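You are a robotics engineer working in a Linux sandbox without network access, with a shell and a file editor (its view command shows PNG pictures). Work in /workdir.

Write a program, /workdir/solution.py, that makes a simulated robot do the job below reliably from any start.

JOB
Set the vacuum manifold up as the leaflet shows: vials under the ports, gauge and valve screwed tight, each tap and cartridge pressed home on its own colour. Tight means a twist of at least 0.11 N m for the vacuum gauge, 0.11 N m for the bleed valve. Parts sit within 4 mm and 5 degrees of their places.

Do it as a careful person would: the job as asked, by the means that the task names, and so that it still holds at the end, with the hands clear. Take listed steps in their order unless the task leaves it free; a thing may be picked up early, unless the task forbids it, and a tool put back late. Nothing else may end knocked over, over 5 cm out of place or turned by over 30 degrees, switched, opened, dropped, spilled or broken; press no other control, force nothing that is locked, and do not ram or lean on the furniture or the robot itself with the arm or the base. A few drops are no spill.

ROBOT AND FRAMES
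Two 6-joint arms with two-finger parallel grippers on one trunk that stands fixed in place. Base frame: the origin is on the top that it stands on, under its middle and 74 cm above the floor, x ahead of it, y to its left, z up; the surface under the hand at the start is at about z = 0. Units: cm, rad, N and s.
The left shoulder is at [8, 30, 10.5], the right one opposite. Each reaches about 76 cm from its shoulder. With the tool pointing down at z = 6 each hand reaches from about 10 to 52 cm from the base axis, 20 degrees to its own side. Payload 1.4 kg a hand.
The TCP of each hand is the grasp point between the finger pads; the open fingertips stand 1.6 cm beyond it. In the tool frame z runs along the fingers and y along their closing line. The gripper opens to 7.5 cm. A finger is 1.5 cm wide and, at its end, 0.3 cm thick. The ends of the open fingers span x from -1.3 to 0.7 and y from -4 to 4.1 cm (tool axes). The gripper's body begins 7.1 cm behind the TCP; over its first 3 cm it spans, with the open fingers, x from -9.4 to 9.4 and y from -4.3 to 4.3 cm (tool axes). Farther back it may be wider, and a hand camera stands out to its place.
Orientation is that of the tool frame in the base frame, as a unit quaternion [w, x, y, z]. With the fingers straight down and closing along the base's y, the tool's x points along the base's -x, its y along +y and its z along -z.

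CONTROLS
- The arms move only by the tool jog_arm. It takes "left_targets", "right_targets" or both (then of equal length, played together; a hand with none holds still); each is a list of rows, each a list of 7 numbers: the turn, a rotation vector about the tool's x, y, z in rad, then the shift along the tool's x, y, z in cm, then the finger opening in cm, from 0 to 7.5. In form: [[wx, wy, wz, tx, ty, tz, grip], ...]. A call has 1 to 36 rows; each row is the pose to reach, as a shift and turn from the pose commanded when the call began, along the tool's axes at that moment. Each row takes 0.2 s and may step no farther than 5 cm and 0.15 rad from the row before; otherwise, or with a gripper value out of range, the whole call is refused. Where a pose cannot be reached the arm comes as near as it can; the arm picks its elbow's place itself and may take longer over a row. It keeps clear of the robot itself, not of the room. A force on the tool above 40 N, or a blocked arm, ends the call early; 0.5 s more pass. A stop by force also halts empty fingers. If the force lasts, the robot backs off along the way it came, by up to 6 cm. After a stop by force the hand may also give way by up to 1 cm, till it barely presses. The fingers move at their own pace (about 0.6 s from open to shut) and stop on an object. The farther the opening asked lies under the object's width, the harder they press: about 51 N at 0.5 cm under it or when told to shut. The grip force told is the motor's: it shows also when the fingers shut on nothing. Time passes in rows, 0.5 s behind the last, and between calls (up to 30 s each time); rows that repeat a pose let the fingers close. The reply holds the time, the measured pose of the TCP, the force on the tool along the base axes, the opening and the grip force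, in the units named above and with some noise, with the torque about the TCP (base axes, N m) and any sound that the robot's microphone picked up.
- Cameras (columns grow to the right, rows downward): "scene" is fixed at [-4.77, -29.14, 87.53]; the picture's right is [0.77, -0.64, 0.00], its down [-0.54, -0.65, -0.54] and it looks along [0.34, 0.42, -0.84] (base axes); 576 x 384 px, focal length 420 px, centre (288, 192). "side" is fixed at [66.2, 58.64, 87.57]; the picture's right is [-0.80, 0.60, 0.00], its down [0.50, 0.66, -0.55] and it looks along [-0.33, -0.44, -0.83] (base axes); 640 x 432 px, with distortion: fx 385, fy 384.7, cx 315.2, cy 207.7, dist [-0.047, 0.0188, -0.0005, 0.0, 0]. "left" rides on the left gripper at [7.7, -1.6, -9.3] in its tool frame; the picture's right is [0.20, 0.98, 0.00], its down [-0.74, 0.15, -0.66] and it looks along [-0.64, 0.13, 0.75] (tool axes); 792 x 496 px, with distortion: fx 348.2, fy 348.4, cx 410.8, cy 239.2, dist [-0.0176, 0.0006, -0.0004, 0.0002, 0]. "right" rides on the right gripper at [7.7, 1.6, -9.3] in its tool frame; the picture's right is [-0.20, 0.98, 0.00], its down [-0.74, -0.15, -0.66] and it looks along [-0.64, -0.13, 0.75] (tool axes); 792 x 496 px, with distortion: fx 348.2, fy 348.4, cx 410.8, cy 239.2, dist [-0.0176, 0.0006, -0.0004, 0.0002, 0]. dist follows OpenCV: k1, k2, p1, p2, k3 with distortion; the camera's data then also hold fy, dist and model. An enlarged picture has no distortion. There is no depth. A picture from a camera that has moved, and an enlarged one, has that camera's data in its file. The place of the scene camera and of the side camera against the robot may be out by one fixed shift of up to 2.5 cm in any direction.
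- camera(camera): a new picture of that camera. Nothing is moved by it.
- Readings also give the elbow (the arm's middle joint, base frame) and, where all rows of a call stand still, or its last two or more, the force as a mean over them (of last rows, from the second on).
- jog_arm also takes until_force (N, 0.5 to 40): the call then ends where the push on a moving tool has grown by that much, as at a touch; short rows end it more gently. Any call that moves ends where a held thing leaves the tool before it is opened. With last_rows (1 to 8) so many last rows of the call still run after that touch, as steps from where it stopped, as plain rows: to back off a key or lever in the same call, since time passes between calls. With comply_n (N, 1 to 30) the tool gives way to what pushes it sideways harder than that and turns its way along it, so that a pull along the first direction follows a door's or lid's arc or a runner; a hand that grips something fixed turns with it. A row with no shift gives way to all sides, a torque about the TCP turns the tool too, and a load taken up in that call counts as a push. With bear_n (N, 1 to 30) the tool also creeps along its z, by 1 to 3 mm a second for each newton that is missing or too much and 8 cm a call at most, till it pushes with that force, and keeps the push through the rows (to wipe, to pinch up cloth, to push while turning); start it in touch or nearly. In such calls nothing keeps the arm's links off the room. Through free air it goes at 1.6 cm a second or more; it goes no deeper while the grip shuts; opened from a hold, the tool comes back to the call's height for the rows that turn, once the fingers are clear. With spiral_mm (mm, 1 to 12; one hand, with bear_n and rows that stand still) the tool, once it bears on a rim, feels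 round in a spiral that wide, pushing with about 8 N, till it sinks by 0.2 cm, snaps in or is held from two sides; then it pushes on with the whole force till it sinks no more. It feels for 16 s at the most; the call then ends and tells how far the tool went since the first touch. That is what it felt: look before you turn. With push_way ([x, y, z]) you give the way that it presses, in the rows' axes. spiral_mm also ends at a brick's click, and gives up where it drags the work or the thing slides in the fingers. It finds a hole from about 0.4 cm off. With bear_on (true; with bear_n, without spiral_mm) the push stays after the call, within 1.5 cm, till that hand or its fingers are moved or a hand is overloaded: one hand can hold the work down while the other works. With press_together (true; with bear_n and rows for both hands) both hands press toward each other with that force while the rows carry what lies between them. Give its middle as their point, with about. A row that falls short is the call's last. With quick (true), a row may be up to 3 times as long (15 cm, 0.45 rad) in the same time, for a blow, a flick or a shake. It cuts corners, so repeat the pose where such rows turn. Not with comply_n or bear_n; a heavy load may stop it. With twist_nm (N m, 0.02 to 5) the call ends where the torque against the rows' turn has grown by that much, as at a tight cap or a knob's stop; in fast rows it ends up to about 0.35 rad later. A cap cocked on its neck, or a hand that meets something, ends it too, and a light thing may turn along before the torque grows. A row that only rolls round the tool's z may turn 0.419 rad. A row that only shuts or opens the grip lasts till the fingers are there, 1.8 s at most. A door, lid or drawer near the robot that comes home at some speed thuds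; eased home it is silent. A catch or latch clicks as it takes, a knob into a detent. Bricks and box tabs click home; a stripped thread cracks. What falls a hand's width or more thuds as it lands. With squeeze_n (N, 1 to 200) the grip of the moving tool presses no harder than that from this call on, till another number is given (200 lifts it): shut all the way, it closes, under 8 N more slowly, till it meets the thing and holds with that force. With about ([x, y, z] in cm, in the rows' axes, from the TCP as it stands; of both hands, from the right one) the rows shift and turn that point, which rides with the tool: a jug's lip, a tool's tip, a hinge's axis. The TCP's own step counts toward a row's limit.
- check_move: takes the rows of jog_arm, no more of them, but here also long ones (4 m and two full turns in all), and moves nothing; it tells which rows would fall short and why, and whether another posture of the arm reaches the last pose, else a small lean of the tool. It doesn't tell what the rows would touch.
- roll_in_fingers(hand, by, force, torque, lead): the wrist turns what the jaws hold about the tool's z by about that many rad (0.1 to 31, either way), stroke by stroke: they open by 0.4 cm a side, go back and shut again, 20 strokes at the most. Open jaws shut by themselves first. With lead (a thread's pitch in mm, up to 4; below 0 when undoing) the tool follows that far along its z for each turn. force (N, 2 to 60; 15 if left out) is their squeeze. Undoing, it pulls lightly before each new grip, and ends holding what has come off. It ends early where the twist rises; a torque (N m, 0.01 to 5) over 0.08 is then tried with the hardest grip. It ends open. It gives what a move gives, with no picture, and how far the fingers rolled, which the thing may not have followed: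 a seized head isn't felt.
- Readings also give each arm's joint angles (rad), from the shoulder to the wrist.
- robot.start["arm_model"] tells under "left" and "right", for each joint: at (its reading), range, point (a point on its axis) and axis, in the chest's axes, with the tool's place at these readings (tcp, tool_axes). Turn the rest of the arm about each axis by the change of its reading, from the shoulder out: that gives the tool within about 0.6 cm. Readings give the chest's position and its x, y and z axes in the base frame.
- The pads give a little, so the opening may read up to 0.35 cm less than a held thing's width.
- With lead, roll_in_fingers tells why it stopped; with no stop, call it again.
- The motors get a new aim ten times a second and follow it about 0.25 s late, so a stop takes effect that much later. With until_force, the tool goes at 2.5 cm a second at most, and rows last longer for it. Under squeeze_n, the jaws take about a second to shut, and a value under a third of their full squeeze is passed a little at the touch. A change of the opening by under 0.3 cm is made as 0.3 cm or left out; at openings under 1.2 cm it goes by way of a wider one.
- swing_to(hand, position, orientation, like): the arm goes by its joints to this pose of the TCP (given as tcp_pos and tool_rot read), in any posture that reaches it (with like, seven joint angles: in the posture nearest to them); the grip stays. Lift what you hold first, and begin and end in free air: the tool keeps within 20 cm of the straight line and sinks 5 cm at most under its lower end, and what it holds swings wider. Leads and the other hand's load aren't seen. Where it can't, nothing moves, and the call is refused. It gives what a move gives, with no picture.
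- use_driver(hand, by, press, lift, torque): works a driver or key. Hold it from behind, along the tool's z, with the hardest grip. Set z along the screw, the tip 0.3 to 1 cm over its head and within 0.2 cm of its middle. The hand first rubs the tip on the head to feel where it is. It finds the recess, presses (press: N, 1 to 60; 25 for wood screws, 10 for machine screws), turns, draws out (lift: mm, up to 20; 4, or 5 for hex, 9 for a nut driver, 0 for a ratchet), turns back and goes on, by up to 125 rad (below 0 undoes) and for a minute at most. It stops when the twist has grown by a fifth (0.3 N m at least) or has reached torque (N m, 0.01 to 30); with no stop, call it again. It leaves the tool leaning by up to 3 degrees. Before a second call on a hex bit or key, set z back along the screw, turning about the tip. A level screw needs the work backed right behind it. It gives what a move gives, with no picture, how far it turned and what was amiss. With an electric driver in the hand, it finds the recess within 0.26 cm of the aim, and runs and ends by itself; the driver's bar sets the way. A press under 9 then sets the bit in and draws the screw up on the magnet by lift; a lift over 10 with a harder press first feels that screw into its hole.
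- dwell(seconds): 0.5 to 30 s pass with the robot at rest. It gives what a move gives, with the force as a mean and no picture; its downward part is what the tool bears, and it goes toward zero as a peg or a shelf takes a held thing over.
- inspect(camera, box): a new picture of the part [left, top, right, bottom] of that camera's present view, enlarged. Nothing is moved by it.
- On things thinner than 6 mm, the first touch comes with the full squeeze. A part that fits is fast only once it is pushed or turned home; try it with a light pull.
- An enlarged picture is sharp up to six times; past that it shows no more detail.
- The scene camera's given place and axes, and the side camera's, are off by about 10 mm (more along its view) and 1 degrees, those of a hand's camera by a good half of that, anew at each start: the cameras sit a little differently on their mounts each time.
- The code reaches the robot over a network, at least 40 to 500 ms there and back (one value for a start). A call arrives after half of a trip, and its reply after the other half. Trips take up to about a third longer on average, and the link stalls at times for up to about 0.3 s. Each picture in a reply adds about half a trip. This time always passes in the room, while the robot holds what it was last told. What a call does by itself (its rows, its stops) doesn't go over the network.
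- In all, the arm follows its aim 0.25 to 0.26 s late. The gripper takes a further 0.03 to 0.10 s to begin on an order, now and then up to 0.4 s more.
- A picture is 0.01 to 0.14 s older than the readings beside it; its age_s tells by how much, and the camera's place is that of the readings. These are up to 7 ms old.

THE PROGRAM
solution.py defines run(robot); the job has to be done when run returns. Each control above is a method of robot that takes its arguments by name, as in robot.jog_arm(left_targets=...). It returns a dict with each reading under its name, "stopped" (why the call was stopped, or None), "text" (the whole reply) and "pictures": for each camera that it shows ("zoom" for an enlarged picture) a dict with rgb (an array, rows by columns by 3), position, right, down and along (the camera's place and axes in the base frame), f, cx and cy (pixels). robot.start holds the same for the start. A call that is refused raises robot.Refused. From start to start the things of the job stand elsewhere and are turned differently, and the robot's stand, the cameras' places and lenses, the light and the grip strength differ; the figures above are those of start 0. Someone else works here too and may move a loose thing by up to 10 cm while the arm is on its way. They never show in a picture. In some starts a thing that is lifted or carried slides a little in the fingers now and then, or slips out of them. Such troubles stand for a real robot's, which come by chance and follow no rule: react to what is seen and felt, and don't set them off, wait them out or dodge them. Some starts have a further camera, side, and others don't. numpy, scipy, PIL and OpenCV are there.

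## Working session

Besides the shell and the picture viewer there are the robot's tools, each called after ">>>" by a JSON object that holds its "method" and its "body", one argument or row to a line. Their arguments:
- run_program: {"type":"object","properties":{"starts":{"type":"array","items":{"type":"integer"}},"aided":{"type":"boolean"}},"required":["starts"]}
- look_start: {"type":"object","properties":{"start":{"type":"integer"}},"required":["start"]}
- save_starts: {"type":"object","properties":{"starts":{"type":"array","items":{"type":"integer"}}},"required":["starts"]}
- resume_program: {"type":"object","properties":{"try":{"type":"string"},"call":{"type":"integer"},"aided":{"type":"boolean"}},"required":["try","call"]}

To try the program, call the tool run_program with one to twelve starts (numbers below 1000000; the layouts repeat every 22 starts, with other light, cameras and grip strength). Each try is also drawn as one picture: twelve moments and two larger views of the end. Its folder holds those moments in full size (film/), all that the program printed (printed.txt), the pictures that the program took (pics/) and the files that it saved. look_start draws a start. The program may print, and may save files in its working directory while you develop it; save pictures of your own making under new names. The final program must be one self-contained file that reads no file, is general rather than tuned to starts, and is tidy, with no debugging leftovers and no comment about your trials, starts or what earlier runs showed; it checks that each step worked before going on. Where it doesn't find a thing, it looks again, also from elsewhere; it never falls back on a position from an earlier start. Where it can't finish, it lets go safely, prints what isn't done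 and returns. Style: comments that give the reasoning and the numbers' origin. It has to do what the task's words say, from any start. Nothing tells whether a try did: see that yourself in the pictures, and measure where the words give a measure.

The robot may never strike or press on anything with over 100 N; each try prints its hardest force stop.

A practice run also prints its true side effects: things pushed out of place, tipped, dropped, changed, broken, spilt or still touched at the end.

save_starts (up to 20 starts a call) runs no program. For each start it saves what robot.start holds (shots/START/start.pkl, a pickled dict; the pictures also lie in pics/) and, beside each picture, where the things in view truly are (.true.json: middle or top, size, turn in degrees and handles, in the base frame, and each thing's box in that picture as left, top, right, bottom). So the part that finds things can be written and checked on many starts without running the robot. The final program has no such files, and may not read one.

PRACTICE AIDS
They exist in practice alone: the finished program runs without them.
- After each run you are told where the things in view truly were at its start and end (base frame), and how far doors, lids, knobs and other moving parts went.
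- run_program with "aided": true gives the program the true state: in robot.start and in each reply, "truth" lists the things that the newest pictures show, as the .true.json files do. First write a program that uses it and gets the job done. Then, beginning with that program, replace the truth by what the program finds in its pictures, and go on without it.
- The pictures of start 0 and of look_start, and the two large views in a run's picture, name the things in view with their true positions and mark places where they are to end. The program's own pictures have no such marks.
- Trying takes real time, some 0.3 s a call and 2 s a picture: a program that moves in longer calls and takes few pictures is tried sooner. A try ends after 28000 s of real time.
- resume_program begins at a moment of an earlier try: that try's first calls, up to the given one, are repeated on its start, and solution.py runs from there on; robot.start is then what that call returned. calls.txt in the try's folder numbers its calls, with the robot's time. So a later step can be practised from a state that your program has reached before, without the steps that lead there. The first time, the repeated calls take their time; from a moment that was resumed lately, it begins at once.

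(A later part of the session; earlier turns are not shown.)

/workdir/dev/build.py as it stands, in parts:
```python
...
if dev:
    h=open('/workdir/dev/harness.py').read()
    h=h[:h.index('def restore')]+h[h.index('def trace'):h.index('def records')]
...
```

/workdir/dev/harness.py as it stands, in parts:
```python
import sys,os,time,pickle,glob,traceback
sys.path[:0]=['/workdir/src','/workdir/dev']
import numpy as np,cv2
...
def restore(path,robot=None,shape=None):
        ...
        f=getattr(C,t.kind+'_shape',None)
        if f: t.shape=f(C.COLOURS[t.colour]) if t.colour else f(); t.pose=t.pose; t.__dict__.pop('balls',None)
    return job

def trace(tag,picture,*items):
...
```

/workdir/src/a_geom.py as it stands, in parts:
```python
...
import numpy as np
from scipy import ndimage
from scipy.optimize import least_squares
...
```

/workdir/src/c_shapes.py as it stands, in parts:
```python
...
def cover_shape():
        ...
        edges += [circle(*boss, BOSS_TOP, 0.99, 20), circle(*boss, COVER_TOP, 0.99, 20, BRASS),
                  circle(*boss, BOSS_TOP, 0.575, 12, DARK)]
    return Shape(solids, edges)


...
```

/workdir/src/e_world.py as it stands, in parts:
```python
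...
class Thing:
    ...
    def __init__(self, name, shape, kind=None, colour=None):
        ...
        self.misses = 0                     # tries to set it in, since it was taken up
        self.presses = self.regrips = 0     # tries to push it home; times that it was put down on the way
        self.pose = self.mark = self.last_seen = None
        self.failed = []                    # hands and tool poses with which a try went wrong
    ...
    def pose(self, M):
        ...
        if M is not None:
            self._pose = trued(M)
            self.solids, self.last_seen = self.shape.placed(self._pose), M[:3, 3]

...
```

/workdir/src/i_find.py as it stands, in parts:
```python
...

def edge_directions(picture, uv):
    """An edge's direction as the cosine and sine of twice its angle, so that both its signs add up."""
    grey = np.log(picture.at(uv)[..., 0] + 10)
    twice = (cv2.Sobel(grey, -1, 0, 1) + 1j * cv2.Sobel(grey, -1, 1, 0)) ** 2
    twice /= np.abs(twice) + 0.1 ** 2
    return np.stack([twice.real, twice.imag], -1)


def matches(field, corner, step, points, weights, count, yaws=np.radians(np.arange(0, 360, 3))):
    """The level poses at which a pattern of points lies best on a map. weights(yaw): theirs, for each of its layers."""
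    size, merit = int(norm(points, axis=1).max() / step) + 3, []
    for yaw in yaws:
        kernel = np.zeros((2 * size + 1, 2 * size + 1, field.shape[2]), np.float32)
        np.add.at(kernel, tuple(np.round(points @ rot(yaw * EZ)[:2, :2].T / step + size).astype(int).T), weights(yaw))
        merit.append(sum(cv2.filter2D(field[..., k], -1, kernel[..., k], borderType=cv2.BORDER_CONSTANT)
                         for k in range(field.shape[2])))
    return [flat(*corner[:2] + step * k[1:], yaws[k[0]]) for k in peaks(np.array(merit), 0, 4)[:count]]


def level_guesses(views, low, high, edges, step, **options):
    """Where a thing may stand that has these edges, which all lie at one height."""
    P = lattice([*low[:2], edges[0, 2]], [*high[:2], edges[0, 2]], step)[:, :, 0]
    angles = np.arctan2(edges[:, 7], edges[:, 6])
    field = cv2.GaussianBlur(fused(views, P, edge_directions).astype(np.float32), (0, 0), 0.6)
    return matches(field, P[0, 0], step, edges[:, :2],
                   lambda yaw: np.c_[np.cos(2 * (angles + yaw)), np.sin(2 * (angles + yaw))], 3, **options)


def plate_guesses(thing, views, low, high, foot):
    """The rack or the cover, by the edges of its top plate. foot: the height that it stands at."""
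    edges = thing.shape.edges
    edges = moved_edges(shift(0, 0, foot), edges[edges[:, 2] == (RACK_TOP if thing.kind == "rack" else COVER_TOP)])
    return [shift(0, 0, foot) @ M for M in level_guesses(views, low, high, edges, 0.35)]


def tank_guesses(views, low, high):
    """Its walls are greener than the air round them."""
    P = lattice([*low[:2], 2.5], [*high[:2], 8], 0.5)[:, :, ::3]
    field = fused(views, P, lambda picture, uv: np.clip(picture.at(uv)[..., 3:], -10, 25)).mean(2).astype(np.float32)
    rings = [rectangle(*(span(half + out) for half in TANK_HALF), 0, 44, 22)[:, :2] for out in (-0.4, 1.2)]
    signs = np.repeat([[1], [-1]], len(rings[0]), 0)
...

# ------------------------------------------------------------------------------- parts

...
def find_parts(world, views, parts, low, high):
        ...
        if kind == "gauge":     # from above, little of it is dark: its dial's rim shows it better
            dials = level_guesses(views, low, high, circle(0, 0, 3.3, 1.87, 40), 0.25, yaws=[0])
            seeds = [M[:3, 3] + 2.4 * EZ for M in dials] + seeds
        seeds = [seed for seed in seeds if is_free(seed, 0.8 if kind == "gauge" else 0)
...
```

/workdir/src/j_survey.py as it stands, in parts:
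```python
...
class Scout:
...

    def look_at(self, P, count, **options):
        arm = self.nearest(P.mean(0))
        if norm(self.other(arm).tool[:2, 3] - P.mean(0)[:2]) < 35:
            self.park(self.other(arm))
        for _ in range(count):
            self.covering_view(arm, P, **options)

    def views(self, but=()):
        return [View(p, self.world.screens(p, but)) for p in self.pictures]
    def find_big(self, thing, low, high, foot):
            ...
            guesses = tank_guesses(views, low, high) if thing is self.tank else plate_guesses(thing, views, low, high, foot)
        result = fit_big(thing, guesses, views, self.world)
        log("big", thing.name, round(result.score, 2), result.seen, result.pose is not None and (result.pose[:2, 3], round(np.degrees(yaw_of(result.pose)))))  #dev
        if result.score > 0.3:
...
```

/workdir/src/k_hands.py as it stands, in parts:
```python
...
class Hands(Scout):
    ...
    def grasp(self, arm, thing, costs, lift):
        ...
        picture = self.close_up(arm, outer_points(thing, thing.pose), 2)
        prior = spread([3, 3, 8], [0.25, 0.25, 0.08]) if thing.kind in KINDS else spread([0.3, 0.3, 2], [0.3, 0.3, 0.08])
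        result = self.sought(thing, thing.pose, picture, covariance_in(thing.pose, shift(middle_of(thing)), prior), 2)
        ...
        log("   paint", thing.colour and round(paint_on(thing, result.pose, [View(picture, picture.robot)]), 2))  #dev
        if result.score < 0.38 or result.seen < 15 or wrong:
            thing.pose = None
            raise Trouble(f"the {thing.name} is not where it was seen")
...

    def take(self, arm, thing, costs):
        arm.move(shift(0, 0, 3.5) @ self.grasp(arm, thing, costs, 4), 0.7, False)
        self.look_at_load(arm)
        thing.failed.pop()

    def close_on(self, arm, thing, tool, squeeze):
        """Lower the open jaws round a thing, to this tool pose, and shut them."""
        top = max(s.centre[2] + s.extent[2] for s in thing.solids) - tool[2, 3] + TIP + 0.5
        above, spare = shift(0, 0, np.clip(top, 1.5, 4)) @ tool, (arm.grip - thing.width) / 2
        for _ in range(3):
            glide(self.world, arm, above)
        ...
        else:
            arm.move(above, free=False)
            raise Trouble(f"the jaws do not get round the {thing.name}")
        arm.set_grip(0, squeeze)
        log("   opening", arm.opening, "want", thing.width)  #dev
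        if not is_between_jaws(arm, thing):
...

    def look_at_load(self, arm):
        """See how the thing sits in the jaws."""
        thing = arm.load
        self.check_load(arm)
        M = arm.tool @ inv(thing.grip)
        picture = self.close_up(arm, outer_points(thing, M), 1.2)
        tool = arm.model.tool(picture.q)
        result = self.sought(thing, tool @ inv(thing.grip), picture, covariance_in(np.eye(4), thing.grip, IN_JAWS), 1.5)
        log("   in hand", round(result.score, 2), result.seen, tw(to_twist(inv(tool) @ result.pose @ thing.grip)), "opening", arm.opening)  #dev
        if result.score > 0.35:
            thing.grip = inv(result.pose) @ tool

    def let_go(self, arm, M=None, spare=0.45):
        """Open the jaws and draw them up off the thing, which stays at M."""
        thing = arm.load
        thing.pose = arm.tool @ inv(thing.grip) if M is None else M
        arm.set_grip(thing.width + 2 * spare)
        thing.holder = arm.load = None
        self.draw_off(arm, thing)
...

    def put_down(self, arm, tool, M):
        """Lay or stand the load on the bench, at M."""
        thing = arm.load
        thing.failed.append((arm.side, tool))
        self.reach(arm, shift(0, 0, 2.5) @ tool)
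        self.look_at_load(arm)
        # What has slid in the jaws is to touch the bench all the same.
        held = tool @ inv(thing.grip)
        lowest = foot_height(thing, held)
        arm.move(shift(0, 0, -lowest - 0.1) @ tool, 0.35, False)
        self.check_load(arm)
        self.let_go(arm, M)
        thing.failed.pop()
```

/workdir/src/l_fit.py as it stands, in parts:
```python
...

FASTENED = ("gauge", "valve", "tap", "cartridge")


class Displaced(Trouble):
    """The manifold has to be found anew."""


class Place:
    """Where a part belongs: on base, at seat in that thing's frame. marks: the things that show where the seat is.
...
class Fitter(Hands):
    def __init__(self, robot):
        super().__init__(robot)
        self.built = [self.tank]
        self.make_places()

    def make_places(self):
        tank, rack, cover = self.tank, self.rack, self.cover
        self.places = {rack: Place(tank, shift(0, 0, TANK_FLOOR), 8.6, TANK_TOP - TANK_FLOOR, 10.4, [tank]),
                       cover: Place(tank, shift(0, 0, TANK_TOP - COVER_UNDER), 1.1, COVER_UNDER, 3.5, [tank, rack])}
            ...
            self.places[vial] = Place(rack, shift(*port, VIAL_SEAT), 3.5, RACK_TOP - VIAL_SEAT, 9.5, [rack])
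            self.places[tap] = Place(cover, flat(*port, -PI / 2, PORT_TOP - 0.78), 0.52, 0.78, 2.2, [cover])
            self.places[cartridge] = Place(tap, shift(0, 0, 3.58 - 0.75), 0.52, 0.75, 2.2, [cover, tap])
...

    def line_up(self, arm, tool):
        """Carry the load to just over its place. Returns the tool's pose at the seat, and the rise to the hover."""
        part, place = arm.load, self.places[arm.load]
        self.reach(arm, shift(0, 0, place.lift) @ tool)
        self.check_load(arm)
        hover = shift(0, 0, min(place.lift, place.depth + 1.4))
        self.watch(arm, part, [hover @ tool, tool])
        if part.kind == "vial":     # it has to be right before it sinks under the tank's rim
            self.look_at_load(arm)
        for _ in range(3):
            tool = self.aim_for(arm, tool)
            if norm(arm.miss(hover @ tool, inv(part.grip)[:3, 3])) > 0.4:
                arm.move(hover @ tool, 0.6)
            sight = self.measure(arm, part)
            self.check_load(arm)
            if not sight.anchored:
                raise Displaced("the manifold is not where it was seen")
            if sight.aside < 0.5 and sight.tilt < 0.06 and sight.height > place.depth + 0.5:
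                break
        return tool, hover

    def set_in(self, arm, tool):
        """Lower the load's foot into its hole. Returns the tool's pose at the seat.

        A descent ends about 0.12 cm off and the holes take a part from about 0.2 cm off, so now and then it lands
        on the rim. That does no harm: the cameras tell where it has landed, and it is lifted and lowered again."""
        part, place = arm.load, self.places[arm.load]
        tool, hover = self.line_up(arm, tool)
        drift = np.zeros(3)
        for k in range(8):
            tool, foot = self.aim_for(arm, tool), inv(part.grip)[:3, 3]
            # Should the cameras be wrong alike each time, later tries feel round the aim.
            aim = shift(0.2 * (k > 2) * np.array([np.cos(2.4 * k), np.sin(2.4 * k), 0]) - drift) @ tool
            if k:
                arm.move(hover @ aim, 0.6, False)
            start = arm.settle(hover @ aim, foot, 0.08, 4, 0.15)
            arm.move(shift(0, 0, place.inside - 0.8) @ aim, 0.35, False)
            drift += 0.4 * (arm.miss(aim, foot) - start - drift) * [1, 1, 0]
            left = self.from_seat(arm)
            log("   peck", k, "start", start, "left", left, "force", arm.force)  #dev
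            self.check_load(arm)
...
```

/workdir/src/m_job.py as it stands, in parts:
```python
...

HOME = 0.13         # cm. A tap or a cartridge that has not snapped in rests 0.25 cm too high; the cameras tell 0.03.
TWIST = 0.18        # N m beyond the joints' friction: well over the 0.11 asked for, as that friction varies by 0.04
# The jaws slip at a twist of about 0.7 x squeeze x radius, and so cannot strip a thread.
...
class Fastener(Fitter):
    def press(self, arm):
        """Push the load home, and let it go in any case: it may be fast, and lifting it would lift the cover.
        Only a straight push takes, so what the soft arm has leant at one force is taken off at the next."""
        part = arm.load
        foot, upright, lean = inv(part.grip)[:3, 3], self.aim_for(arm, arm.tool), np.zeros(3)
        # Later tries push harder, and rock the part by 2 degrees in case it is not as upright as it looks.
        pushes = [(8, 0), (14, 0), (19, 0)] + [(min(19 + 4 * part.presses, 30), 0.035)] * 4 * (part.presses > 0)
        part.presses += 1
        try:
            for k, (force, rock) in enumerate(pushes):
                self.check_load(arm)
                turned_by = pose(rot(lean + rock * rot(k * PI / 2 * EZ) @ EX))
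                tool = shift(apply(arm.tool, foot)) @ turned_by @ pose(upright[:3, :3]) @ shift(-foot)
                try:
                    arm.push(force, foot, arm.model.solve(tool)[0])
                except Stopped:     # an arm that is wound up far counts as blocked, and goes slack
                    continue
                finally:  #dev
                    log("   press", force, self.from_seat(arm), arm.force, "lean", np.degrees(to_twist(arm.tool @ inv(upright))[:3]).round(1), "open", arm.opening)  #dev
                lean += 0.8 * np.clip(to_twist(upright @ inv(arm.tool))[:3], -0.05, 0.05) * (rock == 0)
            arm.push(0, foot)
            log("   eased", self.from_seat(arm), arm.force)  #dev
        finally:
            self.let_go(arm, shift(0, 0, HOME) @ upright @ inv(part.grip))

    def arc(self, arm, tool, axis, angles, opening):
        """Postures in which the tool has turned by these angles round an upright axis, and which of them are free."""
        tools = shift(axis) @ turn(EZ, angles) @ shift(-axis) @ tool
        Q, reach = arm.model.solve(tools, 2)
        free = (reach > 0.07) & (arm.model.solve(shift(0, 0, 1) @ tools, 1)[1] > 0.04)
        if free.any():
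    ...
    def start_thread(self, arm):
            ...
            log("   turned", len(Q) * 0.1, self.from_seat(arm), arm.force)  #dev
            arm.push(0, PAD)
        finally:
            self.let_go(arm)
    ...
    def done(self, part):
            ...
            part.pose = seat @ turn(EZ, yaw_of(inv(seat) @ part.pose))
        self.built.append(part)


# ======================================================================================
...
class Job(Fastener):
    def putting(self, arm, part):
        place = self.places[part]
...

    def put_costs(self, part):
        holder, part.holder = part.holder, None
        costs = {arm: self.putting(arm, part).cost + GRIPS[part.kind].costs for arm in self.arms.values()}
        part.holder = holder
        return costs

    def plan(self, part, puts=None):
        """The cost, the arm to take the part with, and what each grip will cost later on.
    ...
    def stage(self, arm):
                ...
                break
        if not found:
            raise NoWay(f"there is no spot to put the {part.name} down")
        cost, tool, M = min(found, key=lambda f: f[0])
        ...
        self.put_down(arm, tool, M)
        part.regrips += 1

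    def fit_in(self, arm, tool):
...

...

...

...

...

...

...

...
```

```bash
cd /workdir; python - <<'E'
def sub(p,*pairs):
    s=open(p).read()
    for a,b in pairs:
        if isinstance(a,tuple):
            i=s.index(a[0]); j=s.index(a[1],i) if a[1] else len(s); s=s[:i]+b+s[j:]
        else:
            assert s.count(a)==1,(p,a,s.count(a)); s=s.replace(a,b)
    open(p,'w').write(s)
open('dev/ed.py','w').write('''def sub(p,*pairs):
    p='/workdir/src/'+p; s=open(p).read()
    for a,b in pairs:
        if isinstance(a,tuple):
            i=s.index(a[0]); j=s.index(a[1],i) if a[1] else len(s); s=s[:i]+b+s[j:]
        else:
            assert s.count(a)==1,(p,a,s.count(a)); s=s.replace(a,b)
    open(p,'w').write(s)
''')
sub('src/a_geom.py',("from scipy import ndimage","from scipy import fft, ndimage"))
sub('src/c_shapes.py',('''                  circle(*boss, BOSS_TOP, 0.575, 12, DARK)]
    return Shape(solids, edges)''','''                  circle(*boss, BOSS_TOP, 0.575, 12, DARK)]
    pins = [cone(0, COVER_UNDER, 0.15, 0.45, x=s * 10.07, y=t * 4.57) for s in (-1, 1) for t in (-1, 1)]
    return Shape(solids + pins, edges)'''))
sub('src/e_world.py',("self.pose = self.mark = self.last_seen = None","self.pose = self.mark = self.last_pose = None"),
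 ('''            self._pose = trued(M)
            self.solids, self.last_seen = self.shape.placed(self._pose), M[:3, 3]''','''            self._pose = self.last_pose = trued(M)
            self.solids = self.shape.placed(self._pose)'''),
 ('''        self.presses = self.regrips = 0     # tries to push it home; times that it was put down on the way
''','''        self.presses = self.snaps = 0       # tries to push it home; snaps that were heard in them, less pops
        self.regrips = 0                    # times that it was put down on the way
'''))
sub('src/i_find.py',(('def edge_directions','# ------------------------------------------------------------------------------- parts'),'''def edge_directions(picture, uv):
    """An edge's direction as a complex number of twice its angle, so that both its signs add up."""
    grey = np.log(picture.at(uv)[..., 0] + 10)
    twice = (cv2.Sobel(grey, -1, 0, 1) + 1j * cv2.Sobel(grey, -1, 1, 0)) ** 2
    return (twice / (np.abs(twice) + 0.1 ** 2))[..., None]


def matches(maps, step, points, weights, count, yaws):
    """Where a pattern of points lies best on one of these maps: the merit, the map's number and the pose on it.
    weights(yaw): those of the points."""
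    size = [fft.next_fast_len(n + int(norm(points, axis=1).max() / step)) for n in maps.shape[1:]]
    spectra = fft.fft2(maps.astype(np.complex64), size)
    best, turns = np.zeros((2, *maps.shape), np.float32)
    for yaw in yaws:
        kernel = np.zeros(size, np.complex64)
        np.add.at(kernel, tuple(np.round(points @ rot(yaw * EZ)[:2, :2].T / step).astype(int).T), weights(yaw))
        merit = fft.ifft2(spectra * fft.fft2(kernel).conj()).real[:, :maps.shape[1], :maps.shape[2]]
        best, turns = np.maximum(best, merit), np.where(merit > best, np.float32(yaw), turns)
    return [(best[n, i, j], n, flat(step * i, step * j, float(turns[n, i, j]))) for n, i, j in peaks(best, 0, 4)[:count]]


def edge_guesses(views, planes, size, edges, step, yaws):
    """The merits and poses at which a thing's edges, which are all at one height, lie best in one of these planes."""
    grid, angles = lattice([0, 0, 0], [*size[:2], 0], step)[:, :, 0], np.arctan2(edges[:, 7], edges[:, 6])
    maps = np.array([ndimage.gaussian_filter(fused(views, apply(M, grid), edge_directions)[..., 0], 0.6) for M in planes])
    return [(merit, planes[n] @ M @ shift(0, 0, -edges[0, 2]))
            for merit, n, M in matches(maps, step, edges[:, :2], lambda yaw: np.exp(2j * (angles + yaw)), 3, yaws)]


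def both_ways(guesses):
    return [M @ turn(EZ, yaw) for M in guesses for yaw in (0, PI)]


def top_edges(plate):
    edges = plate.shape.edges
    return edges[edges[:, 2] == (RACK_TOP if plate.kind == "rack" else COVER_TOP)]


def plate_guesses(plate, views, low, high, foot):
    """The rack or the cover, by the edges of its top. foot: the height that it stands at."""
    edges = top_edges(plate)
    found = edge_guesses(views, [shift(*low[:2], foot + edges[0, 2])], high - low, edges, 0.35, np.radians(np.arange(0, 360, 3)))
    return both_ways(M for _, M in found)


def fallen_guesses(plate, views, middle):
    """A plate that has fallen may lean on anything, so its edges are sought in planes of every slope up to 45 degrees.
    Their steps leave no edge more than 1 cm out of a plane, which the views' different sides can bear."""
    views, found = best_views(views, middle, 5), []
    for ring in range(4):
        for heading in np.linspace(0, 2 * PI, 6 * ring, endpoint=False) if ring else [0]:
            slope = turn(rot(heading * EZ) @ EX, 0.24 * ring)
            planes = [shift(middle) @ slope @ shift(-22, -22, up) for up in np.arange(-7 - 2 * ring, 8 + 2 * ring, 2)]
            found += edge_guesses(views, planes, [44, 44], top_edges(plate), 0.5, np.radians(np.arange(0, 360, 4)))
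    found = [(merit, M) for merit, M in found if -1.5 < foot_height(plate, M) < TANK_TOP + 1]
    return both_ways(M for _, M in sorted(found, key=lambda f: -f[0])[:8])


def tank_guesses(views, low, high):
    """Its walls are greener than the air round them."""
    P = lattice([*low[:2], 2.5], [*high[:2], 8], 0.5)[:, :, ::3]
    field = fused(views, P, lambda picture, uv: np.clip(picture.at(uv)[..., 3:], -10, 25)).mean(2)[..., 0]
    rings = [rectangle(*(span(half + out) for half in TANK_HALF), 0, 44, 22)[:, :2] for out in (-0.4, 1.2)]
    signs = np.repeat([1, -1], len(rings[0]))
    found = matches(field[None], 0.5, np.vstack(rings), lambda yaw: signs, 2, np.radians(np.arange(0, 180, 3)))
    return both_ways(shift(*low[:2], 0) @ M for _, _, M in found)


def fit_big(thing, guesses, views, world, level=True):
    """The best fit of a thing from several guesses."""
    results, screens = [], lambda picture: world.screens(picture, [thing])
    prior = spread([0.05, 0.05, 3], [1, 1, 0.02]) if level else spread([8, 6, 3], 1)
    for M in guesses:
        pictures = [v.picture for v in best_views(views, M[:3, 3] + 4 * EZ, 10)]
        result = fit(thing.shape, M, pictures, prior, narrowing(2 if thing.kind == "leaflet" else 1, 0.15), screens)
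        if thing.kind == "tank":
            result.score = (result.score + fit(tank_shape(False), result.pose, pictures, spread(0.01, 0.01), [0.15], screens).score) / 2
        result.score -= 20 / max(result.seen, 20)
        results.append(result)
    return max(results, key=lambda r: r.score, default=Fit(None, None, 0, 0))


'''),
('''            dials = level_guesses(views, low, high, circle(0, 0, 3.3, 1.87, 40), 0.25, yaws=[0])
            seeds = [M[:3, 3] + 2.4 * EZ for M in dials] + seeds''','''            dials = edge_guesses(views, [shift(*low[:2], 3.3)], high - low, circle(0, 0, 3.3, 1.87, 40), 0.25, [0])
            seeds = [M[:3, 3] + 2.4 * EZ for _, M in dials] + seeds'''))
sub('src/j_survey.py',(('    def look_at(self, P','    def views('),'''    def look_at(self, P, count, **options):
        arm = self.nearest(P.mean(0))
        if norm(self.other(arm).tool[:2, 3] - P.mean(0)[:2]) < 35:
            self.park(self.other(arm))
        for _ in range(count):
            self.covering_view(arm, P, **options)

'''),
('''        result = fit_big(thing, guesses, views, self.world)
''','''        if thing is self.tank and thing.last_pose is not None:
            guesses.append(thing.last_pose)
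        result = fit_big(thing, guesses, views, self.world)
        if result.score < 0.6 and thing.kind in ("rack", "cover") and not foot and norm(high - low) < 90:
            guesses = fallen_guesses(thing, views, (low + high) * [0.5, 0.5, 0] + 8 * EZ)
            fallen = fit_big(thing, guesses, views, self.world, False)
            result = fallen if fallen.score > result.score + 0.05 else result
'''))
E
cd dev; python - <<'E'
import sys; sys.path[:0]=['/workdir/src','/workdir/dev']
import harness,re
s=open('harness.py').read()
s=s.replace("if f: t.shape=","if not hasattr(t,'last_pose'): t.last_pose=t.pose if t.pose is not None or getattr(t,'last_seen',None) is None else C.shift(t.last_seen)\n        t.snaps=getattr(t,'snaps',0)\n        if f: t.shape=")
s=s.replace("    return job\n","    for a in job.arms.values(): a.snaps=getattr(a,'snaps',0)\n    return job\n",1)
open('harness.py','w').write(s)
E
ls ../runs/014_start37/*.pkl; ./lg.sh 014_start37 85 240 | tail -22; cat f4.py | head -30
```

```text
../runs/014_start37/rec.pkl
../runs/014_start37/s148.pkl
../runs/014_start37/s216.pkl
../runs/014_start37/s68.pkl
../runs/014_start37/s78.pkl
../runs/014_start37/s79.pkl
../runs/014_start37/survey.pkl
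../runs/014_start37/trace.pkl
[89 t260] big rack 0.15 496 (array([45.45, 29.97]), -80)
[93 t273] big rack 0.13 865 (array([45.43, 29.97]), -80)
[97 t285] big rack 0.12 1054 (array([45.25, 29.81]), -80)
[123 t344] big rack 0.13 514 (array([36.24, -12.44]), -88)
[131 t370] big rack 0.14 719 (array([40.68, -12.47]), 94)
[140 t401] big rack 0.17 957 (array([44.79, 30.21]), -84)
[148 t424] TROUBLE the rack was not found
[154 t434] big rack 0.14 380 (array([45.96, 30.15]), -83)
[158 t448] big rack 0.12 781 (array([45.23, 30.68]), -88)
[163 t462] big rack 0.13 1160 (array([45.25, 30.32]), -86)
[190 t529] big rack 0.2 796 (array([44.95, 30.1]), -83)
[199 t560] big rack 0.19 968 (array([44.97, 30.11]), -83)
[208 t591] big rack 0.19 1084 (array([44.97, 30.11]), -83)
[216 t618] TROUBLE the rack was not found
[224 t644] big rack 0.14 399 (array([45.04, 30.3]), -85)
[228 t653] big rack 0.15 560 (array([45.04, 30.33]), -84)
[232 t666] big rack 0.16 874 (array([45.06, 30.33]), -84)
from sv import *
from m_job import *
for n in map(int,sys.argv[1:]):
    S=restore(f'/tmp/found{n}.pkl') if n<11 else survey(n)
    S.parts=[t for t in S.world.things.values() if t.kind in KINDS]
    old={t.name:(t.pose,getattr(t,'score',0)) for t in S.parts}
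    P=S.bench_points(); low,high=np.r_[P.min(0)[:2]-5,.6],np.r_[P.max(0)[:2]+5,7.1]
    for t in S.parts: t.pose=None
    t0=time.time(); find_parts(S.world,S.views(),S.parts,low,high); out=[]
    for t in S.parts:
        c=[(norm(middle_of(t)-middle_of(t,old[u.name][0])),old[u.name][1],np.degrees(angle_between(t.pose[:3,2],old[u.name][0][:3,2]))) for u in S.parts if (u.kind,u.colour)==(t.kind,t.colour) and old[u.name][0] is not None and t.pose is not None]
        if t.pose is None: out.append(f'{t.name}: NONE (was {old[t.name][1]:.2f})')
        elif not c: out.append(f'{t.name}: NEW {t.score:.2f} {middle_of(t)}')
        else:
            d,sc,an=min(c)
            if d>.4 or an>15 or t.score<SURE: out.append(f'{t.name}: {t.score:.2f} was {sc:.2f} d {d:.1f} {an:.0f}deg')
    print(n,f'{time.time()-t0:.0f}s',{k:round(float(np.mean([t.score for t in S.parts if t.kind==k and t.pose is not None] or [0])),2) for k in KINDS},out,flush=True)
    for t in S.parts:
        if t.pose is None and t.kind!='vial' and old[t.name][0] is not None: t.pose=old[t.name][0]
    save(S,f'/tmp/new{n}')
```

```bash
cd /workdir/dev; cat > f6.py <<'E'
from sv import *
from m_job import *
import resource
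tiles=[]
for name in ('s148','s216'):
    S=restore(f'/workdir/runs/014_start37/{name}.pkl'); t=S.rack; print(len(S.pictures),t.last_pose[:3,3])
    c=t.last_pose[:3,3]*[1,1,0]; t0=time.time()
    S.pictures=sorted(S.pictures,key=lambda p:norm(p.pose[:2,3]-c[:2]))[:6]
    S.find_big(t,c-[27,27,7],c+[27,27,15],0); print(time.time()-t0,resource.getrusage(0).ru_maxrss/1e3)
    if t.pose is not None:
        print(t.pose,foot_height(t,t.pose))
        for p in S.pictures[:3]:
            im=p.rgb.copy(); o=Outline(p,t.shape,t.pose,[])
            for u,v in p.project(apply(t.pose,o.points)): cv2.circle(im,(int(u),int(v)),1,(255,0,0),-1)
            tiles.append(cv2.resize(im,(528,330),interpolation=cv2.INTER_AREA))
if tiles: cv2.imwrite('/workdir/v/a.png',np.vstack([np.hstack(tiles[i:i+3]) for i in range(0,len(tiles),3)])[...,::-1])
E
rm -f ../v/*.png; python f6.py
```

```text
22 [35.65 22.8  13.17]
[0 t0 c8 p0] big rack 0.58 754 (array([44.1 , 30.02]), -83)
7.505893707275391 169.46
[[ 0.12  0.97  0.23 44.1 ]
 [-0.99  0.12  0.02 30.02]
 [-0.   -0.23  0.97  1.12]
 [ 0.    0.    0.    1.  ]] 0.015564444879079264
22 [35.65 22.8  13.17]
[0 t0 c15 p0] big rack 0.57 722 (array([44.14, 30.08]), -83)
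6.179116487503052 207.076
[[ 0.12  0.97  0.21 44.14]
 [-0.99  0.12  0.02 30.08]
 [-0.01 -0.21  0.98  1.03]
 [ 0.    0.    0.    1.  ]] -0.06219778831698597
```

View /workdir/v/a.png

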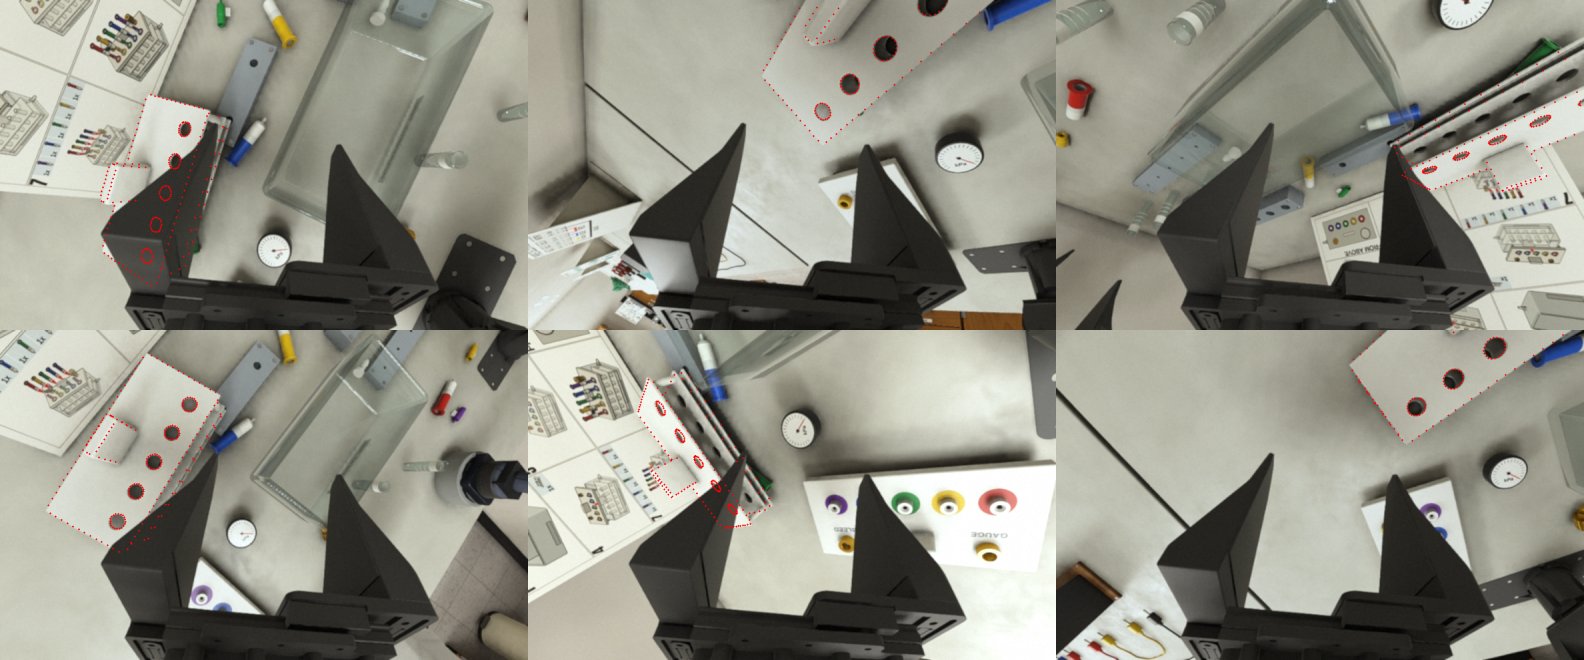

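```bash
cd /workdir/dev; python - <<'E'
from ed import sub
sub('k_hands.py',
('''spread([0.3, 0.3, 2], [0.3, 0.3, 0.08])''','''spread([0.6, 0.6, 2], [0.3, 0.3, 0.08])'''),
('''        if result.score < 0.38 or result.seen < 15 or wrong:
''','''        # A plate that was moved by one pitch of its holes still fits by half: that calls for a second look, once.
        least = 0.38 if thing.kind in KINDS or len(thing.failed) > 1 else 0.62
        if result.score < least or result.seen < 15 or wrong:
'''),
(('    def take(self, arm, thing, costs):','    def close_on('),'''    def take(self, arm, thing, costs):
        arm.move(shift(0, 0, 3.5) @ self.grasp(arm, thing, costs, 4), 0.7, False)
        meant = thing.grip
        seen = self.look_at_load(arm)
        thing.failed.pop()
        if thing.kind not in KINDS and (not seen or norm((thing.grip - meant)[:3, 3]) > 0.9):
            self.put_back(arm)
            raise Trouble(f"the {thing.name} has slid in the jaws")

'''),
('''            arm.move(above, free=False)
            raise Trouble(f"the jaws do not get round the {thing.name}")
''','''            arm.move(above, free=False)
            thing.pose = thing.pose if thing.kind in KINDS else None
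            raise Trouble(f"the jaws do not get round the {thing.name}")
'''),
('''            arm.move(above, free=False)
            raise Trouble(f"the jaws have not shut on the {thing.name} as they should")
''','''            arm.move(above, free=False)
            thing.pose = thing.pose if thing.kind in KINDS else None
            raise Trouble(f"the jaws have not shut on the {thing.name} as they should")
'''),
(('    def look_at_load(','    def let_go('),'''    def look_at_load(self, arm):
        """See how the thing sits in the jaws, and tell whether it was seen. If it has slid, then downward."""
        thing = arm.load
        self.check_load(arm)
        picture = self.close_up(arm, outer_points(thing, arm.tool @ inv(thing.grip)), 1.5)
        tool, best = arm.model.tool(picture.q), Fit(None, None, 0, -1)
        for slid in (0, 0.8, 1.6, 2.4, 3.2)[:3 if thing.kind in KINDS else 5]:
            if best.score < 0.6:
                result = self.sought(thing, shift(0, 0, -slid) @ tool @ inv(thing.grip), picture,
                                     covariance_in(np.eye(4), thing.grip, IN_JAWS), 1.5 * (slid == 0))
                best = result if result.score > best.score + 0.08 else best
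        log("   in hand", round(best.score, 2), best.seen, tw(to_twist(inv(tool) @ best.pose @ thing.grip)), "opening", arm.opening)  #dev
        seen = best.score > (0.35 if thing.kind in KINDS else 0.45)
        if seen:
            thing.grip = inv(best.pose) @ tool
        return seen

'''),
(('    def put_down(',None),'''    def put_down(self, arm, tool, M):
        """Lay or stand the load on the bench, at M."""
        thing = arm.load
        thing.failed.append((arm.side, tool))
        self.reach(arm, shift(0, 0, 2.5) @ tool)
        self.look_at_load(arm)
        # What has slid in the jaws is to touch the bench all the same.
        arm.move(shift(0, 0, -foot_height(thing, tool @ inv(thing.grip)) - 0.1) @ tool, 0.35, False)
        self.check_load(arm)
        self.let_go(arm, M)
        thing.failed.pop()

    def put_back(self, arm):
        """Leave the load just as it was found."""
        thing = arm.load
        tool = thing.pose @ thing.grip
        if norm((arm.tool - tool)[:2, 3]) > 2:
            self.reach(arm, shift(0, 0, 2.5) @ tool)
        arm.move(shift(0, 0, -0.1) @ tool, 0.35, False)
        self.let_go(arm, thing.pose)
'''))

sub('l_fit.py',
('''FASTENED = ("gauge", "valve", "tap", "cartridge")
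''','''FASTENED = ("gauge", "valve", "tap", "cartridge")
# The glass shows too faintly to aim a plate within its play of 0.16 cm. So it goes in as a lid goes into a box: one corner
# dips in, slides to the end wall, its long side is let in and slides to the long wall, and then the rest is let in.
# For each stage: how far that corner is past its place, along and across; the two slopes; its height over the rim.
DIP = np.array([[-0.7, -0.7, 0.06, 0.12, 0.7], [-0.7, -0.7, 0.06, 0.12, -0.7], [0.4, -0.7, 0.06, 0.12, -0.7],
                [0.4, -0.7, 0, 0.12, -0.7], [0.15, 0.45, 0, 0.12, -0.7], [0.15, 0.45, 0, 0, -1.1]])
CORNERS = np.array([[10.3 * s, 4.8 * t, 0] for s in (-1, 1) for t in (-1, 1)])
'''),
('''        self.built = [self.tank]
''','''        self.built, self.manifold_is_fresh = [self.tank], False
'''),
('''FLOOR), 8.6, TANK_TOP''','''FLOOR), 8.6, TANK_TOP'''),
('''PORT_TOP - 0.78), 0.52, 0.78, 2.2, [cover])''','''PORT_TOP - 0.63), 0.39, 0.63, 2.1, [cover])'''),
(('    def line_up(','    def set_in('),'''    def line_up(self, arm, tool):
        """Carry the load to just over its place. Returns the tool's pose at the seat, and the rise to the hover."""
        part, place = arm.load, self.places[arm.load]
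        self.reach(arm, shift(0, 0, place.lift) @ tool)
        self.check_load(arm)
        hover = shift(0, 0, min(place.lift, place.depth + 1.4))
        self.watch(arm, part, [hover @ tool, tool])
        # It may have slid on the way. These long things would meet the tank before the cameras have told that.
        seen = part.kind not in FASTENED and self.look_at_load(arm)
        for k in range(3):
            tool = self.aim_for(arm, tool)
            if norm(arm.miss(hover @ tool, inv(part.grip)[:3, 3])) > 0.4:
                arm.move(hover @ tool, 0.6)
            sight = self.measure(arm, part)
            self.check_load(arm)
            seen = seen or sight.found or self.look_at_load(arm)
            if sight.anchored and seen and sight.aside < 0.5 and sight.tilt < 0.06 and sight.height > place.depth + 0.5:
                break
            if not sight.anchored and k == 0:
                self.watch(arm, part, [hover @ tool, tool])
            elif not sight.anchored and (part.kind in KINDS or not self.manifold_is_fresh):
                raise Displaced("the manifold is not where it was seen")
            elif not sight.anchored:
                break
        if not seen or self.from_seat(arm)[2] < place.depth + 0.2:
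            raise Trouble(f"the {part.name} cannot be held over its place")
        return tool, hover

    def dip(self, arm, corner):
        """The postures that work a plate into the tank, this corner first, and their least room to the joints' limits."""
        place, (s, t) = self.places[arm.load], np.sign(corner[:2])
        x, y, along, across, z = (np.interp(np.arange(21) / 4, np.arange(6), column) for column in DIP.T)
        M = shift(corner + np.c_[s * x, t * y, place.depth + z]) @ pose(rot(np.c_[-t * across, s * along, 0 * z])) @ shift(-corner)
        Q, reach = arm.model.solve(place.pose @ M @ arm.load.grip)
        return np.clip(Q, Q_LOW, Q_HIGH), reach.min()

    def lower_plate(self, arm, tool):
        """Set the rack into the tank, or the cover onto it."""
        plate, place = arm.load, self.places[arm.load]
        tool, hover = self.line_up(arm, tool)
        for corner in sorted(CORNERS, key=lambda corner: -self.dip(arm, corner)[1])[:3]:
            Q = self.dip(arm, corner)[0]
            arm.move(arm.model.tool(Q[0]), 0.6)
            arm.follow(Q, False)
            self.look_at_load(arm)      # where it has landed on the rim, it has turned in the jaws
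            offset = inv(place.pose) @ arm.tool @ inv(plate.grip)
            log("   dip", corner[:2], "reach", round(self.dip(arm, corner)[1], 2), "corners", apply(offset, CORNERS)[:, 2] - place.depth, "at", offset[:2, 3], round(np.degrees(yaw_of(offset)), 1), "force", arm.force)  #dev
            if apply(offset, CORNERS)[:, 2].max() < place.depth - 0.45:
                # It now bears on two walls, and so tells best where the tank stands.
                self.move_manifold(place.pose @ flat(*offset[:2, 3] - 0.1 * np.sign(corner[:2]), yaw_of(offset)) @ inv(place.pose))
                if self.sink(arm, 0):
                    return
            arm.move(hover @ self.aim_for(arm, tool), 0.6, False)
            self.measure(arm, plate)
        self.manifold_is_fresh = False
        raise Displaced(f"the {plate.name} does not go in")

    def sink(self, arm, lowest):
        """Lower the load that has entered its place, by stages, so that it bears with little force where it catches."""
        foot, caught = inv(arm.load.grip)[:3, 3], 0
        while caught < 3:
            height = max(self.from_seat(arm)[2] - 2.5, lowest)
            aim = shift(0, 0, height - 0.2 * (height == 0)) @ self.aim_for(arm, arm.tool)
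            arm.move(aim, 0.45, False)
            self.check_load(arm)
            log("   sink", round(height, 2), self.from_seat(arm), "force", arm.force)  #dev
            if self.from_seat(arm)[2] > height + 0.6:
                caught += 1
                above = shift(0, 0, self.from_seat(arm)[2] + 0.6) @ self.aim_for(arm, arm.tool)
                arm.move(above, 0.45, False)
                arm.settle(above, foot, 0.08, 3, 0.15, False)
            elif height == lowest:
                return True
        return False

'''))

sub('m_job.py',
('''HOME = 0.13         # cm. A tap or a cartridge that has not snapped in rests 0.25 cm too high; the cameras tell 0.03.
''','''HOME = 0.08         # cm. A tap or a cartridge that has not snapped in rests 0.1 to 0.2 cm too high; the cameras tell 0.04.
'''),
(('    def press(','    def arc('),'''    def press(self, arm):
        """Push the load till it is heard to snap in, and let it go in any case: lifting it might lift the cover.
        It takes at 21 to 25 N, and only if the push is straight. The robot counts an arm that stays wound up so far
        as blocked, so the hard pushes are short. The last ones rock the part, in case it is not as upright as it looks."""
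        part, snaps = arm.load, arm.snaps
        foot, upright, lean = inv(part.grip)[:3, 3], self.aim_for(arm, arm.tool), np.zeros(3)
        pushes = [([8], 0)] + [([force, force, 8], 0) for force in (18, 23, 27, 31)] + [([29, 29, 8], 0.03)] * 4
        part.presses += 1

        def posture(lean):
            return arm.model.solve(shift(apply(arm.tool, foot)) @ pose(rot(lean) @ upright[:3, :3]) @ shift(-foot))[0]

        try:
            for k, (forces, rock) in enumerate(pushes):
                self.check_load(arm)
                try:
                    arm.push(forces, foot, posture(lean + rock * rot(k * PI / 2 * EZ) @ EX))
                    lean += 0.5 * np.clip(to_twist(upright @ inv(arm.tool))[:3], -0.03, 0.03) * (rock == 0)
                except Stopped:
                    pass
                log("   press", forces[0], "of", round(arm.strength(arm.q, foot)), self.from_seat(arm), arm.force, "lean", np.degrees(to_twist(arm.tool @ inv(upright))[:3]).round(1), "open", arm.opening, "snaps", arm.snaps - snaps)  #dev
                if part.snaps + arm.snaps > snaps:
                    break
            arm.push([1.5], foot, posture(lean))
            log("   eased", self.from_seat(arm), arm.force)  #dev
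        finally:
            self.let_go(arm, upright @ inv(part.grip))
            part.snaps += arm.snaps - snaps

'''),
("            arm.push(0, PAD)\n        finally:","            arm.push([1], PAD)\n        finally:"),
('''        self.built.append(part)
''','''        self.built.append(part)
        self.manifold_is_fresh = False
'''),
(('    def putting(','    def put_costs('),'''    def weakness(self, arm, part, Q):
        """What it costs if a part that is to be pressed home is held so that the arm cannot press hard."""
        return np.clip((36 - arm.strength(Q, PAD)) / 4, 0, 6) * (part.kind in PRESSED)

    def putting(self, arm, part):
        place = self.places[part]
        mouth = apply(place.pose, EZ * place.depth)

        def drawbacks(tools, Q):
            # The hand's own camera has to look down on the place.
            steep = unit(apply(tools, arm.model.mount[:3, 3]) - mouth)[:, 2]
            return 2.5 * np.clip((0.45 - steep) / 0.3, 0, 1) + self.weakness(arm, part, Q)

        return Options(self.world, arm, part, place.pose, False, place.lift, extra=drawbacks)

'''),
('''        if not found:
            raise NoWay(f"there is no spot to put the {part.name} down")
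''','''        part.regrips += 1
        if not found:
            return self.put_back(arm)
'''),
('''        self.put_down(arm, tool, M)
        part.regrips += 1
''','''        self.put_down(arm, tool, M)
'''),
(('    def fit_in(','    def has_entered('),'''    def fit_in(self, arm, tool):
        part = arm.load
        part.failed.append((arm.side, tool))
        part.misses += 1
        (self.set_in if part.kind in KINDS else self.lower_plate)(arm, tool)
        if part.kind in BOSSES:
            return self.start_thread(arm)
        if part.kind in PRESSED:
            self.press(arm)
        else:
            if part.kind == "vial":     # a push would wedge it beside the lower hole, which it finds by itself
                self.sink(arm, 1.3)
                arm.settle(shift(0, 0, 1.3) @ self.aim_for(arm, tool), inv(part.grip)[:3, 3], 0.1, 2, 0.15, False)
                arm.move(shift(0, 0, 0.25) @ self.aim_for(arm, tool), 0.35, False)
                log("   down", self.from_seat(arm), "force", arm.force)  #dev
            arm.push([0], PAD)
            self.let_go(arm, self.aim_for(arm, arm.tool) @ inv(part.grip))
        self.accept(arm, part)

    def accept(self, arm, part):
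        """Look whether a part that was let go sits in its place."""
        place, sight = self.places[part], self.measure(arm, part)
        if not sight.found:
            self.watch(arm, part, [arm.tool])
            sight = self.measure(arm, part)
        if part.kind in PRESSED:        # the snap tells more than the height; without it, only three hard presses do
            sits = part.snaps > 0 and sight.height < 0.3 or part.presses >= 3 and sight.height < HOME
        else:       # a vial's height is hard to see; one that has caught on the rack's middle plate stands 0.8 cm too high
            sits = sight.height < (0.55 if part.kind == "vial" else 0.45)
        if not sight.found and part.kind != "vial" and part.snaps < 1:
            part.pose = None
        aside, tilt = (0.4, 0.12) if part.kind in KINDS else (0.9, 0.04)        # a plate is compared with the faint glass
        if part.pose is None or not sits or sight.aside > aside or sight.tilt > tilt:
            part.snaps = 0
            raise Trouble(f"the {part.name} does not sit in its place")
        if part.kind not in KINDS:
            self.move_manifold(flat(*part.pose[:2, 3], yaw_of(part.pose)) @ inv(flat(*place.pose[:2, 3], yaw_of(place.pose))))
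        self.done(part)

'''),
('''        costs = GRIPS[part.kind].costs
        arm = min(self.arms.values(), key=lambda arm: self.best_grip(arm, part, costs, 1).cost)
        self.grasp(arm, part, costs, 1)
''','''        costs = {arm: self.putting(arm, part).cost + GRIPS[part.kind].costs for arm in self.arms.values()}
        costs = {arm: np.minimum(cost, 12) for arm, cost in costs.items()}
        arm = min(costs, key=lambda arm: self.best_grip(arm, part, costs[arm], 1).cost)
        self.grasp(arm, part, costs[arm], 1)
'''),
(('    def seek(self','    def loose('),'''    def seek(self, part):
        """Look for a part round where it was last, on the manifold too, and then on the whole bench."""
        bench = self.bench_points()
        lid = apply(self.tank.pose, lattice([-10, -5, 0], [10, 5, 0], 2.5).reshape(-1, 3))
        lid[:, 2] = TANK_TOP + 2 if self.cover in self.built else TANK_FLOOR + RACK_TOP + 0.8
        everywhere = np.vstack([bench, lid])
        areas = [] if part.last_pose is None else [everywhere[norm(everywhere[:, :2] - part.last_pose[:2, 3], axis=1) < 14]]
        for P in areas + [bench]:
            self.pictures = []
            if P is bench:
                for side in SIDES:
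                    self.look_over(P, side, 5)
            else:
                self.look_at(P, 3 if part.kind in KINDS else 4, distance=(24, 45) if part.kind in KINDS else (32, 48))
            self.search([part], P, 3 if part.kind in KINDS else 2)
            if part.pose is not None:
                return
        raise Trouble(f"the {part.name} was not found")

    def seek_manifold(self):
        """The plate that was last set in shows better than the glass."""
        for arm in self.arms.values():
            if arm.load in (self.rack, self.cover):     # it would hide the view
                self.put_back(arm)
        top = next(t for t in (self.cover, self.rack, self.tank) if t in self.built)
        before, self.pictures = top.pose, []
        P = before[:3, 3] + lattice([-12, -12, 4], [12, 12, 4], 3).reshape(-1, 3)
        self.look_at(P, 4, distance=(32, 48), elevation=(40, 90), but=self.built)
        try:
            self.search([top], P, 2, 0 if top is self.tank else before[2, 3])
        finally:
            now, top.pose = top.pose, before
        if now is None:
            raise Trouble("the manifold was not found")
        # Its ends look alike, but nobody has turned it round.
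        self.move_manifold(now @ turn(EZ, PI * (np.cos(yaw_of(now) - yaw_of(before)) < 0)) @ inv(before))
        self.manifold_is_fresh = True

'''),
('''        if isinstance(trouble, Displaced):
            self.seek_manifold()
''','''        if isinstance(trouble, Displaced):
            self.seek_manifold()
        elif isinstance(trouble, (Stopped, NoWay)):        # most often the other arm was too near
            for arm in sorted(self.arms.values(), key=lambda arm: -arm.tool[2, 3]):
                if arm.load is None:
                    self.park(arm)
'''),
('''                print("Trying again:", error)
''',''),
)
sub('l_fit.py',('''FASTENED = ("gauge", "valve", "tap", "cartridge")
''','''PRESSED = ("tap", "cartridge")
FASTENED = ("gauge", "valve", *PRESSED)
'''))
E
grep -n "RANDOM" ../src/k_hands.py | head -3; ./lg.sh 014_start33 893 912; ./lg.sh 014_start40 1056 1064; ls ../runs/014_start33/s8[89]*.pkl ../runs/014_start33/s90*.pkl ../runs/014_start40/s106*.pkl ../runs/014_start39/s78*.pkl ../runs/014_start40/s115*.pkl
```

```text
62:        k = k[np.argsort(-worth[k] * RANDOM.uniform(0.5, 1, len(k)) * (1 + (k == 0)))[:120]]
[893 t2065] eased [-0.12 -0.12 0.11] [0.4 0.1 4.1]
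[897 t2070] measure [(0.92, 84, 0), (0.61, 121, 0), (0.47, 181, 1), (0.92, 83, 0)] offset [-0.01 0.02 0.21] tilt [-0.3 0.2] yaw 143.5
[897 t2070] TROUBLE the yellow tap does not sit in its place
[898 t2078] TROUBLE no free way for the left arm
[901 t2087] take yellow tap left slant 20 width 1.12 open 2.9 askew 0 score 0.88 83 moved [-0. 0.08 0.] at [21.66 17.57 13.52]
[904 t2093] close on [-0.04 0.06 -0.21] [0.03 -0.05 0.08] spare 0.9
[905 t2095] opening 1.71 want 1.12
[907 t2098] TROUBLE the jaws have not shut on the yellow tap as they should
[908 t2104] TROUBLE no free way for the right arm
[911 t2119] take yellow tap left slant 20 width 1.12 open 2.9 askew 0 score 0.85 87 moved [0.39 -0.16 0.01] at [21.65 17.65 13.53]
[1056 t1861] eased [-0.3 -0.06 0.22] [-2.4 0.5 1.5]
[1060 t1864] measure [(0.73, 91, 0), (0.87, 71, 0), (0.68, 82, 0), (0.68, 71, 4)] offset [0.01 -0.03 0.15] tilt [-0.8 -0.1] yaw 174.2
[1060 t1864] TROUBLE the red tap does not sit in its place
[1061 t1873] TROUBLE no free way for the left arm
[1064 t1881] take red tap left slant 30 width 1.12 open 2.9 askew 0 score 0.72 87 moved [0.02 0.16 -0.01] at [29.09 1.8 13.67]
../runs/014_start33/s897.pkl
../runs/014_start33/s898.pkl
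../runs/014_start33/s907.pkl
../runs/014_start33/s908.pkl
../runs/014_start39/s787.pkl
../runs/014_start39/s788.pkl
../runs/014_start40/s1060.pkl
../runs/014_start40/s1061.pkl
../runs/014_start40/s1155.pkl
../runs/014_start40/s1156.pkl
../runs/014_start40/s1157.pkl
```

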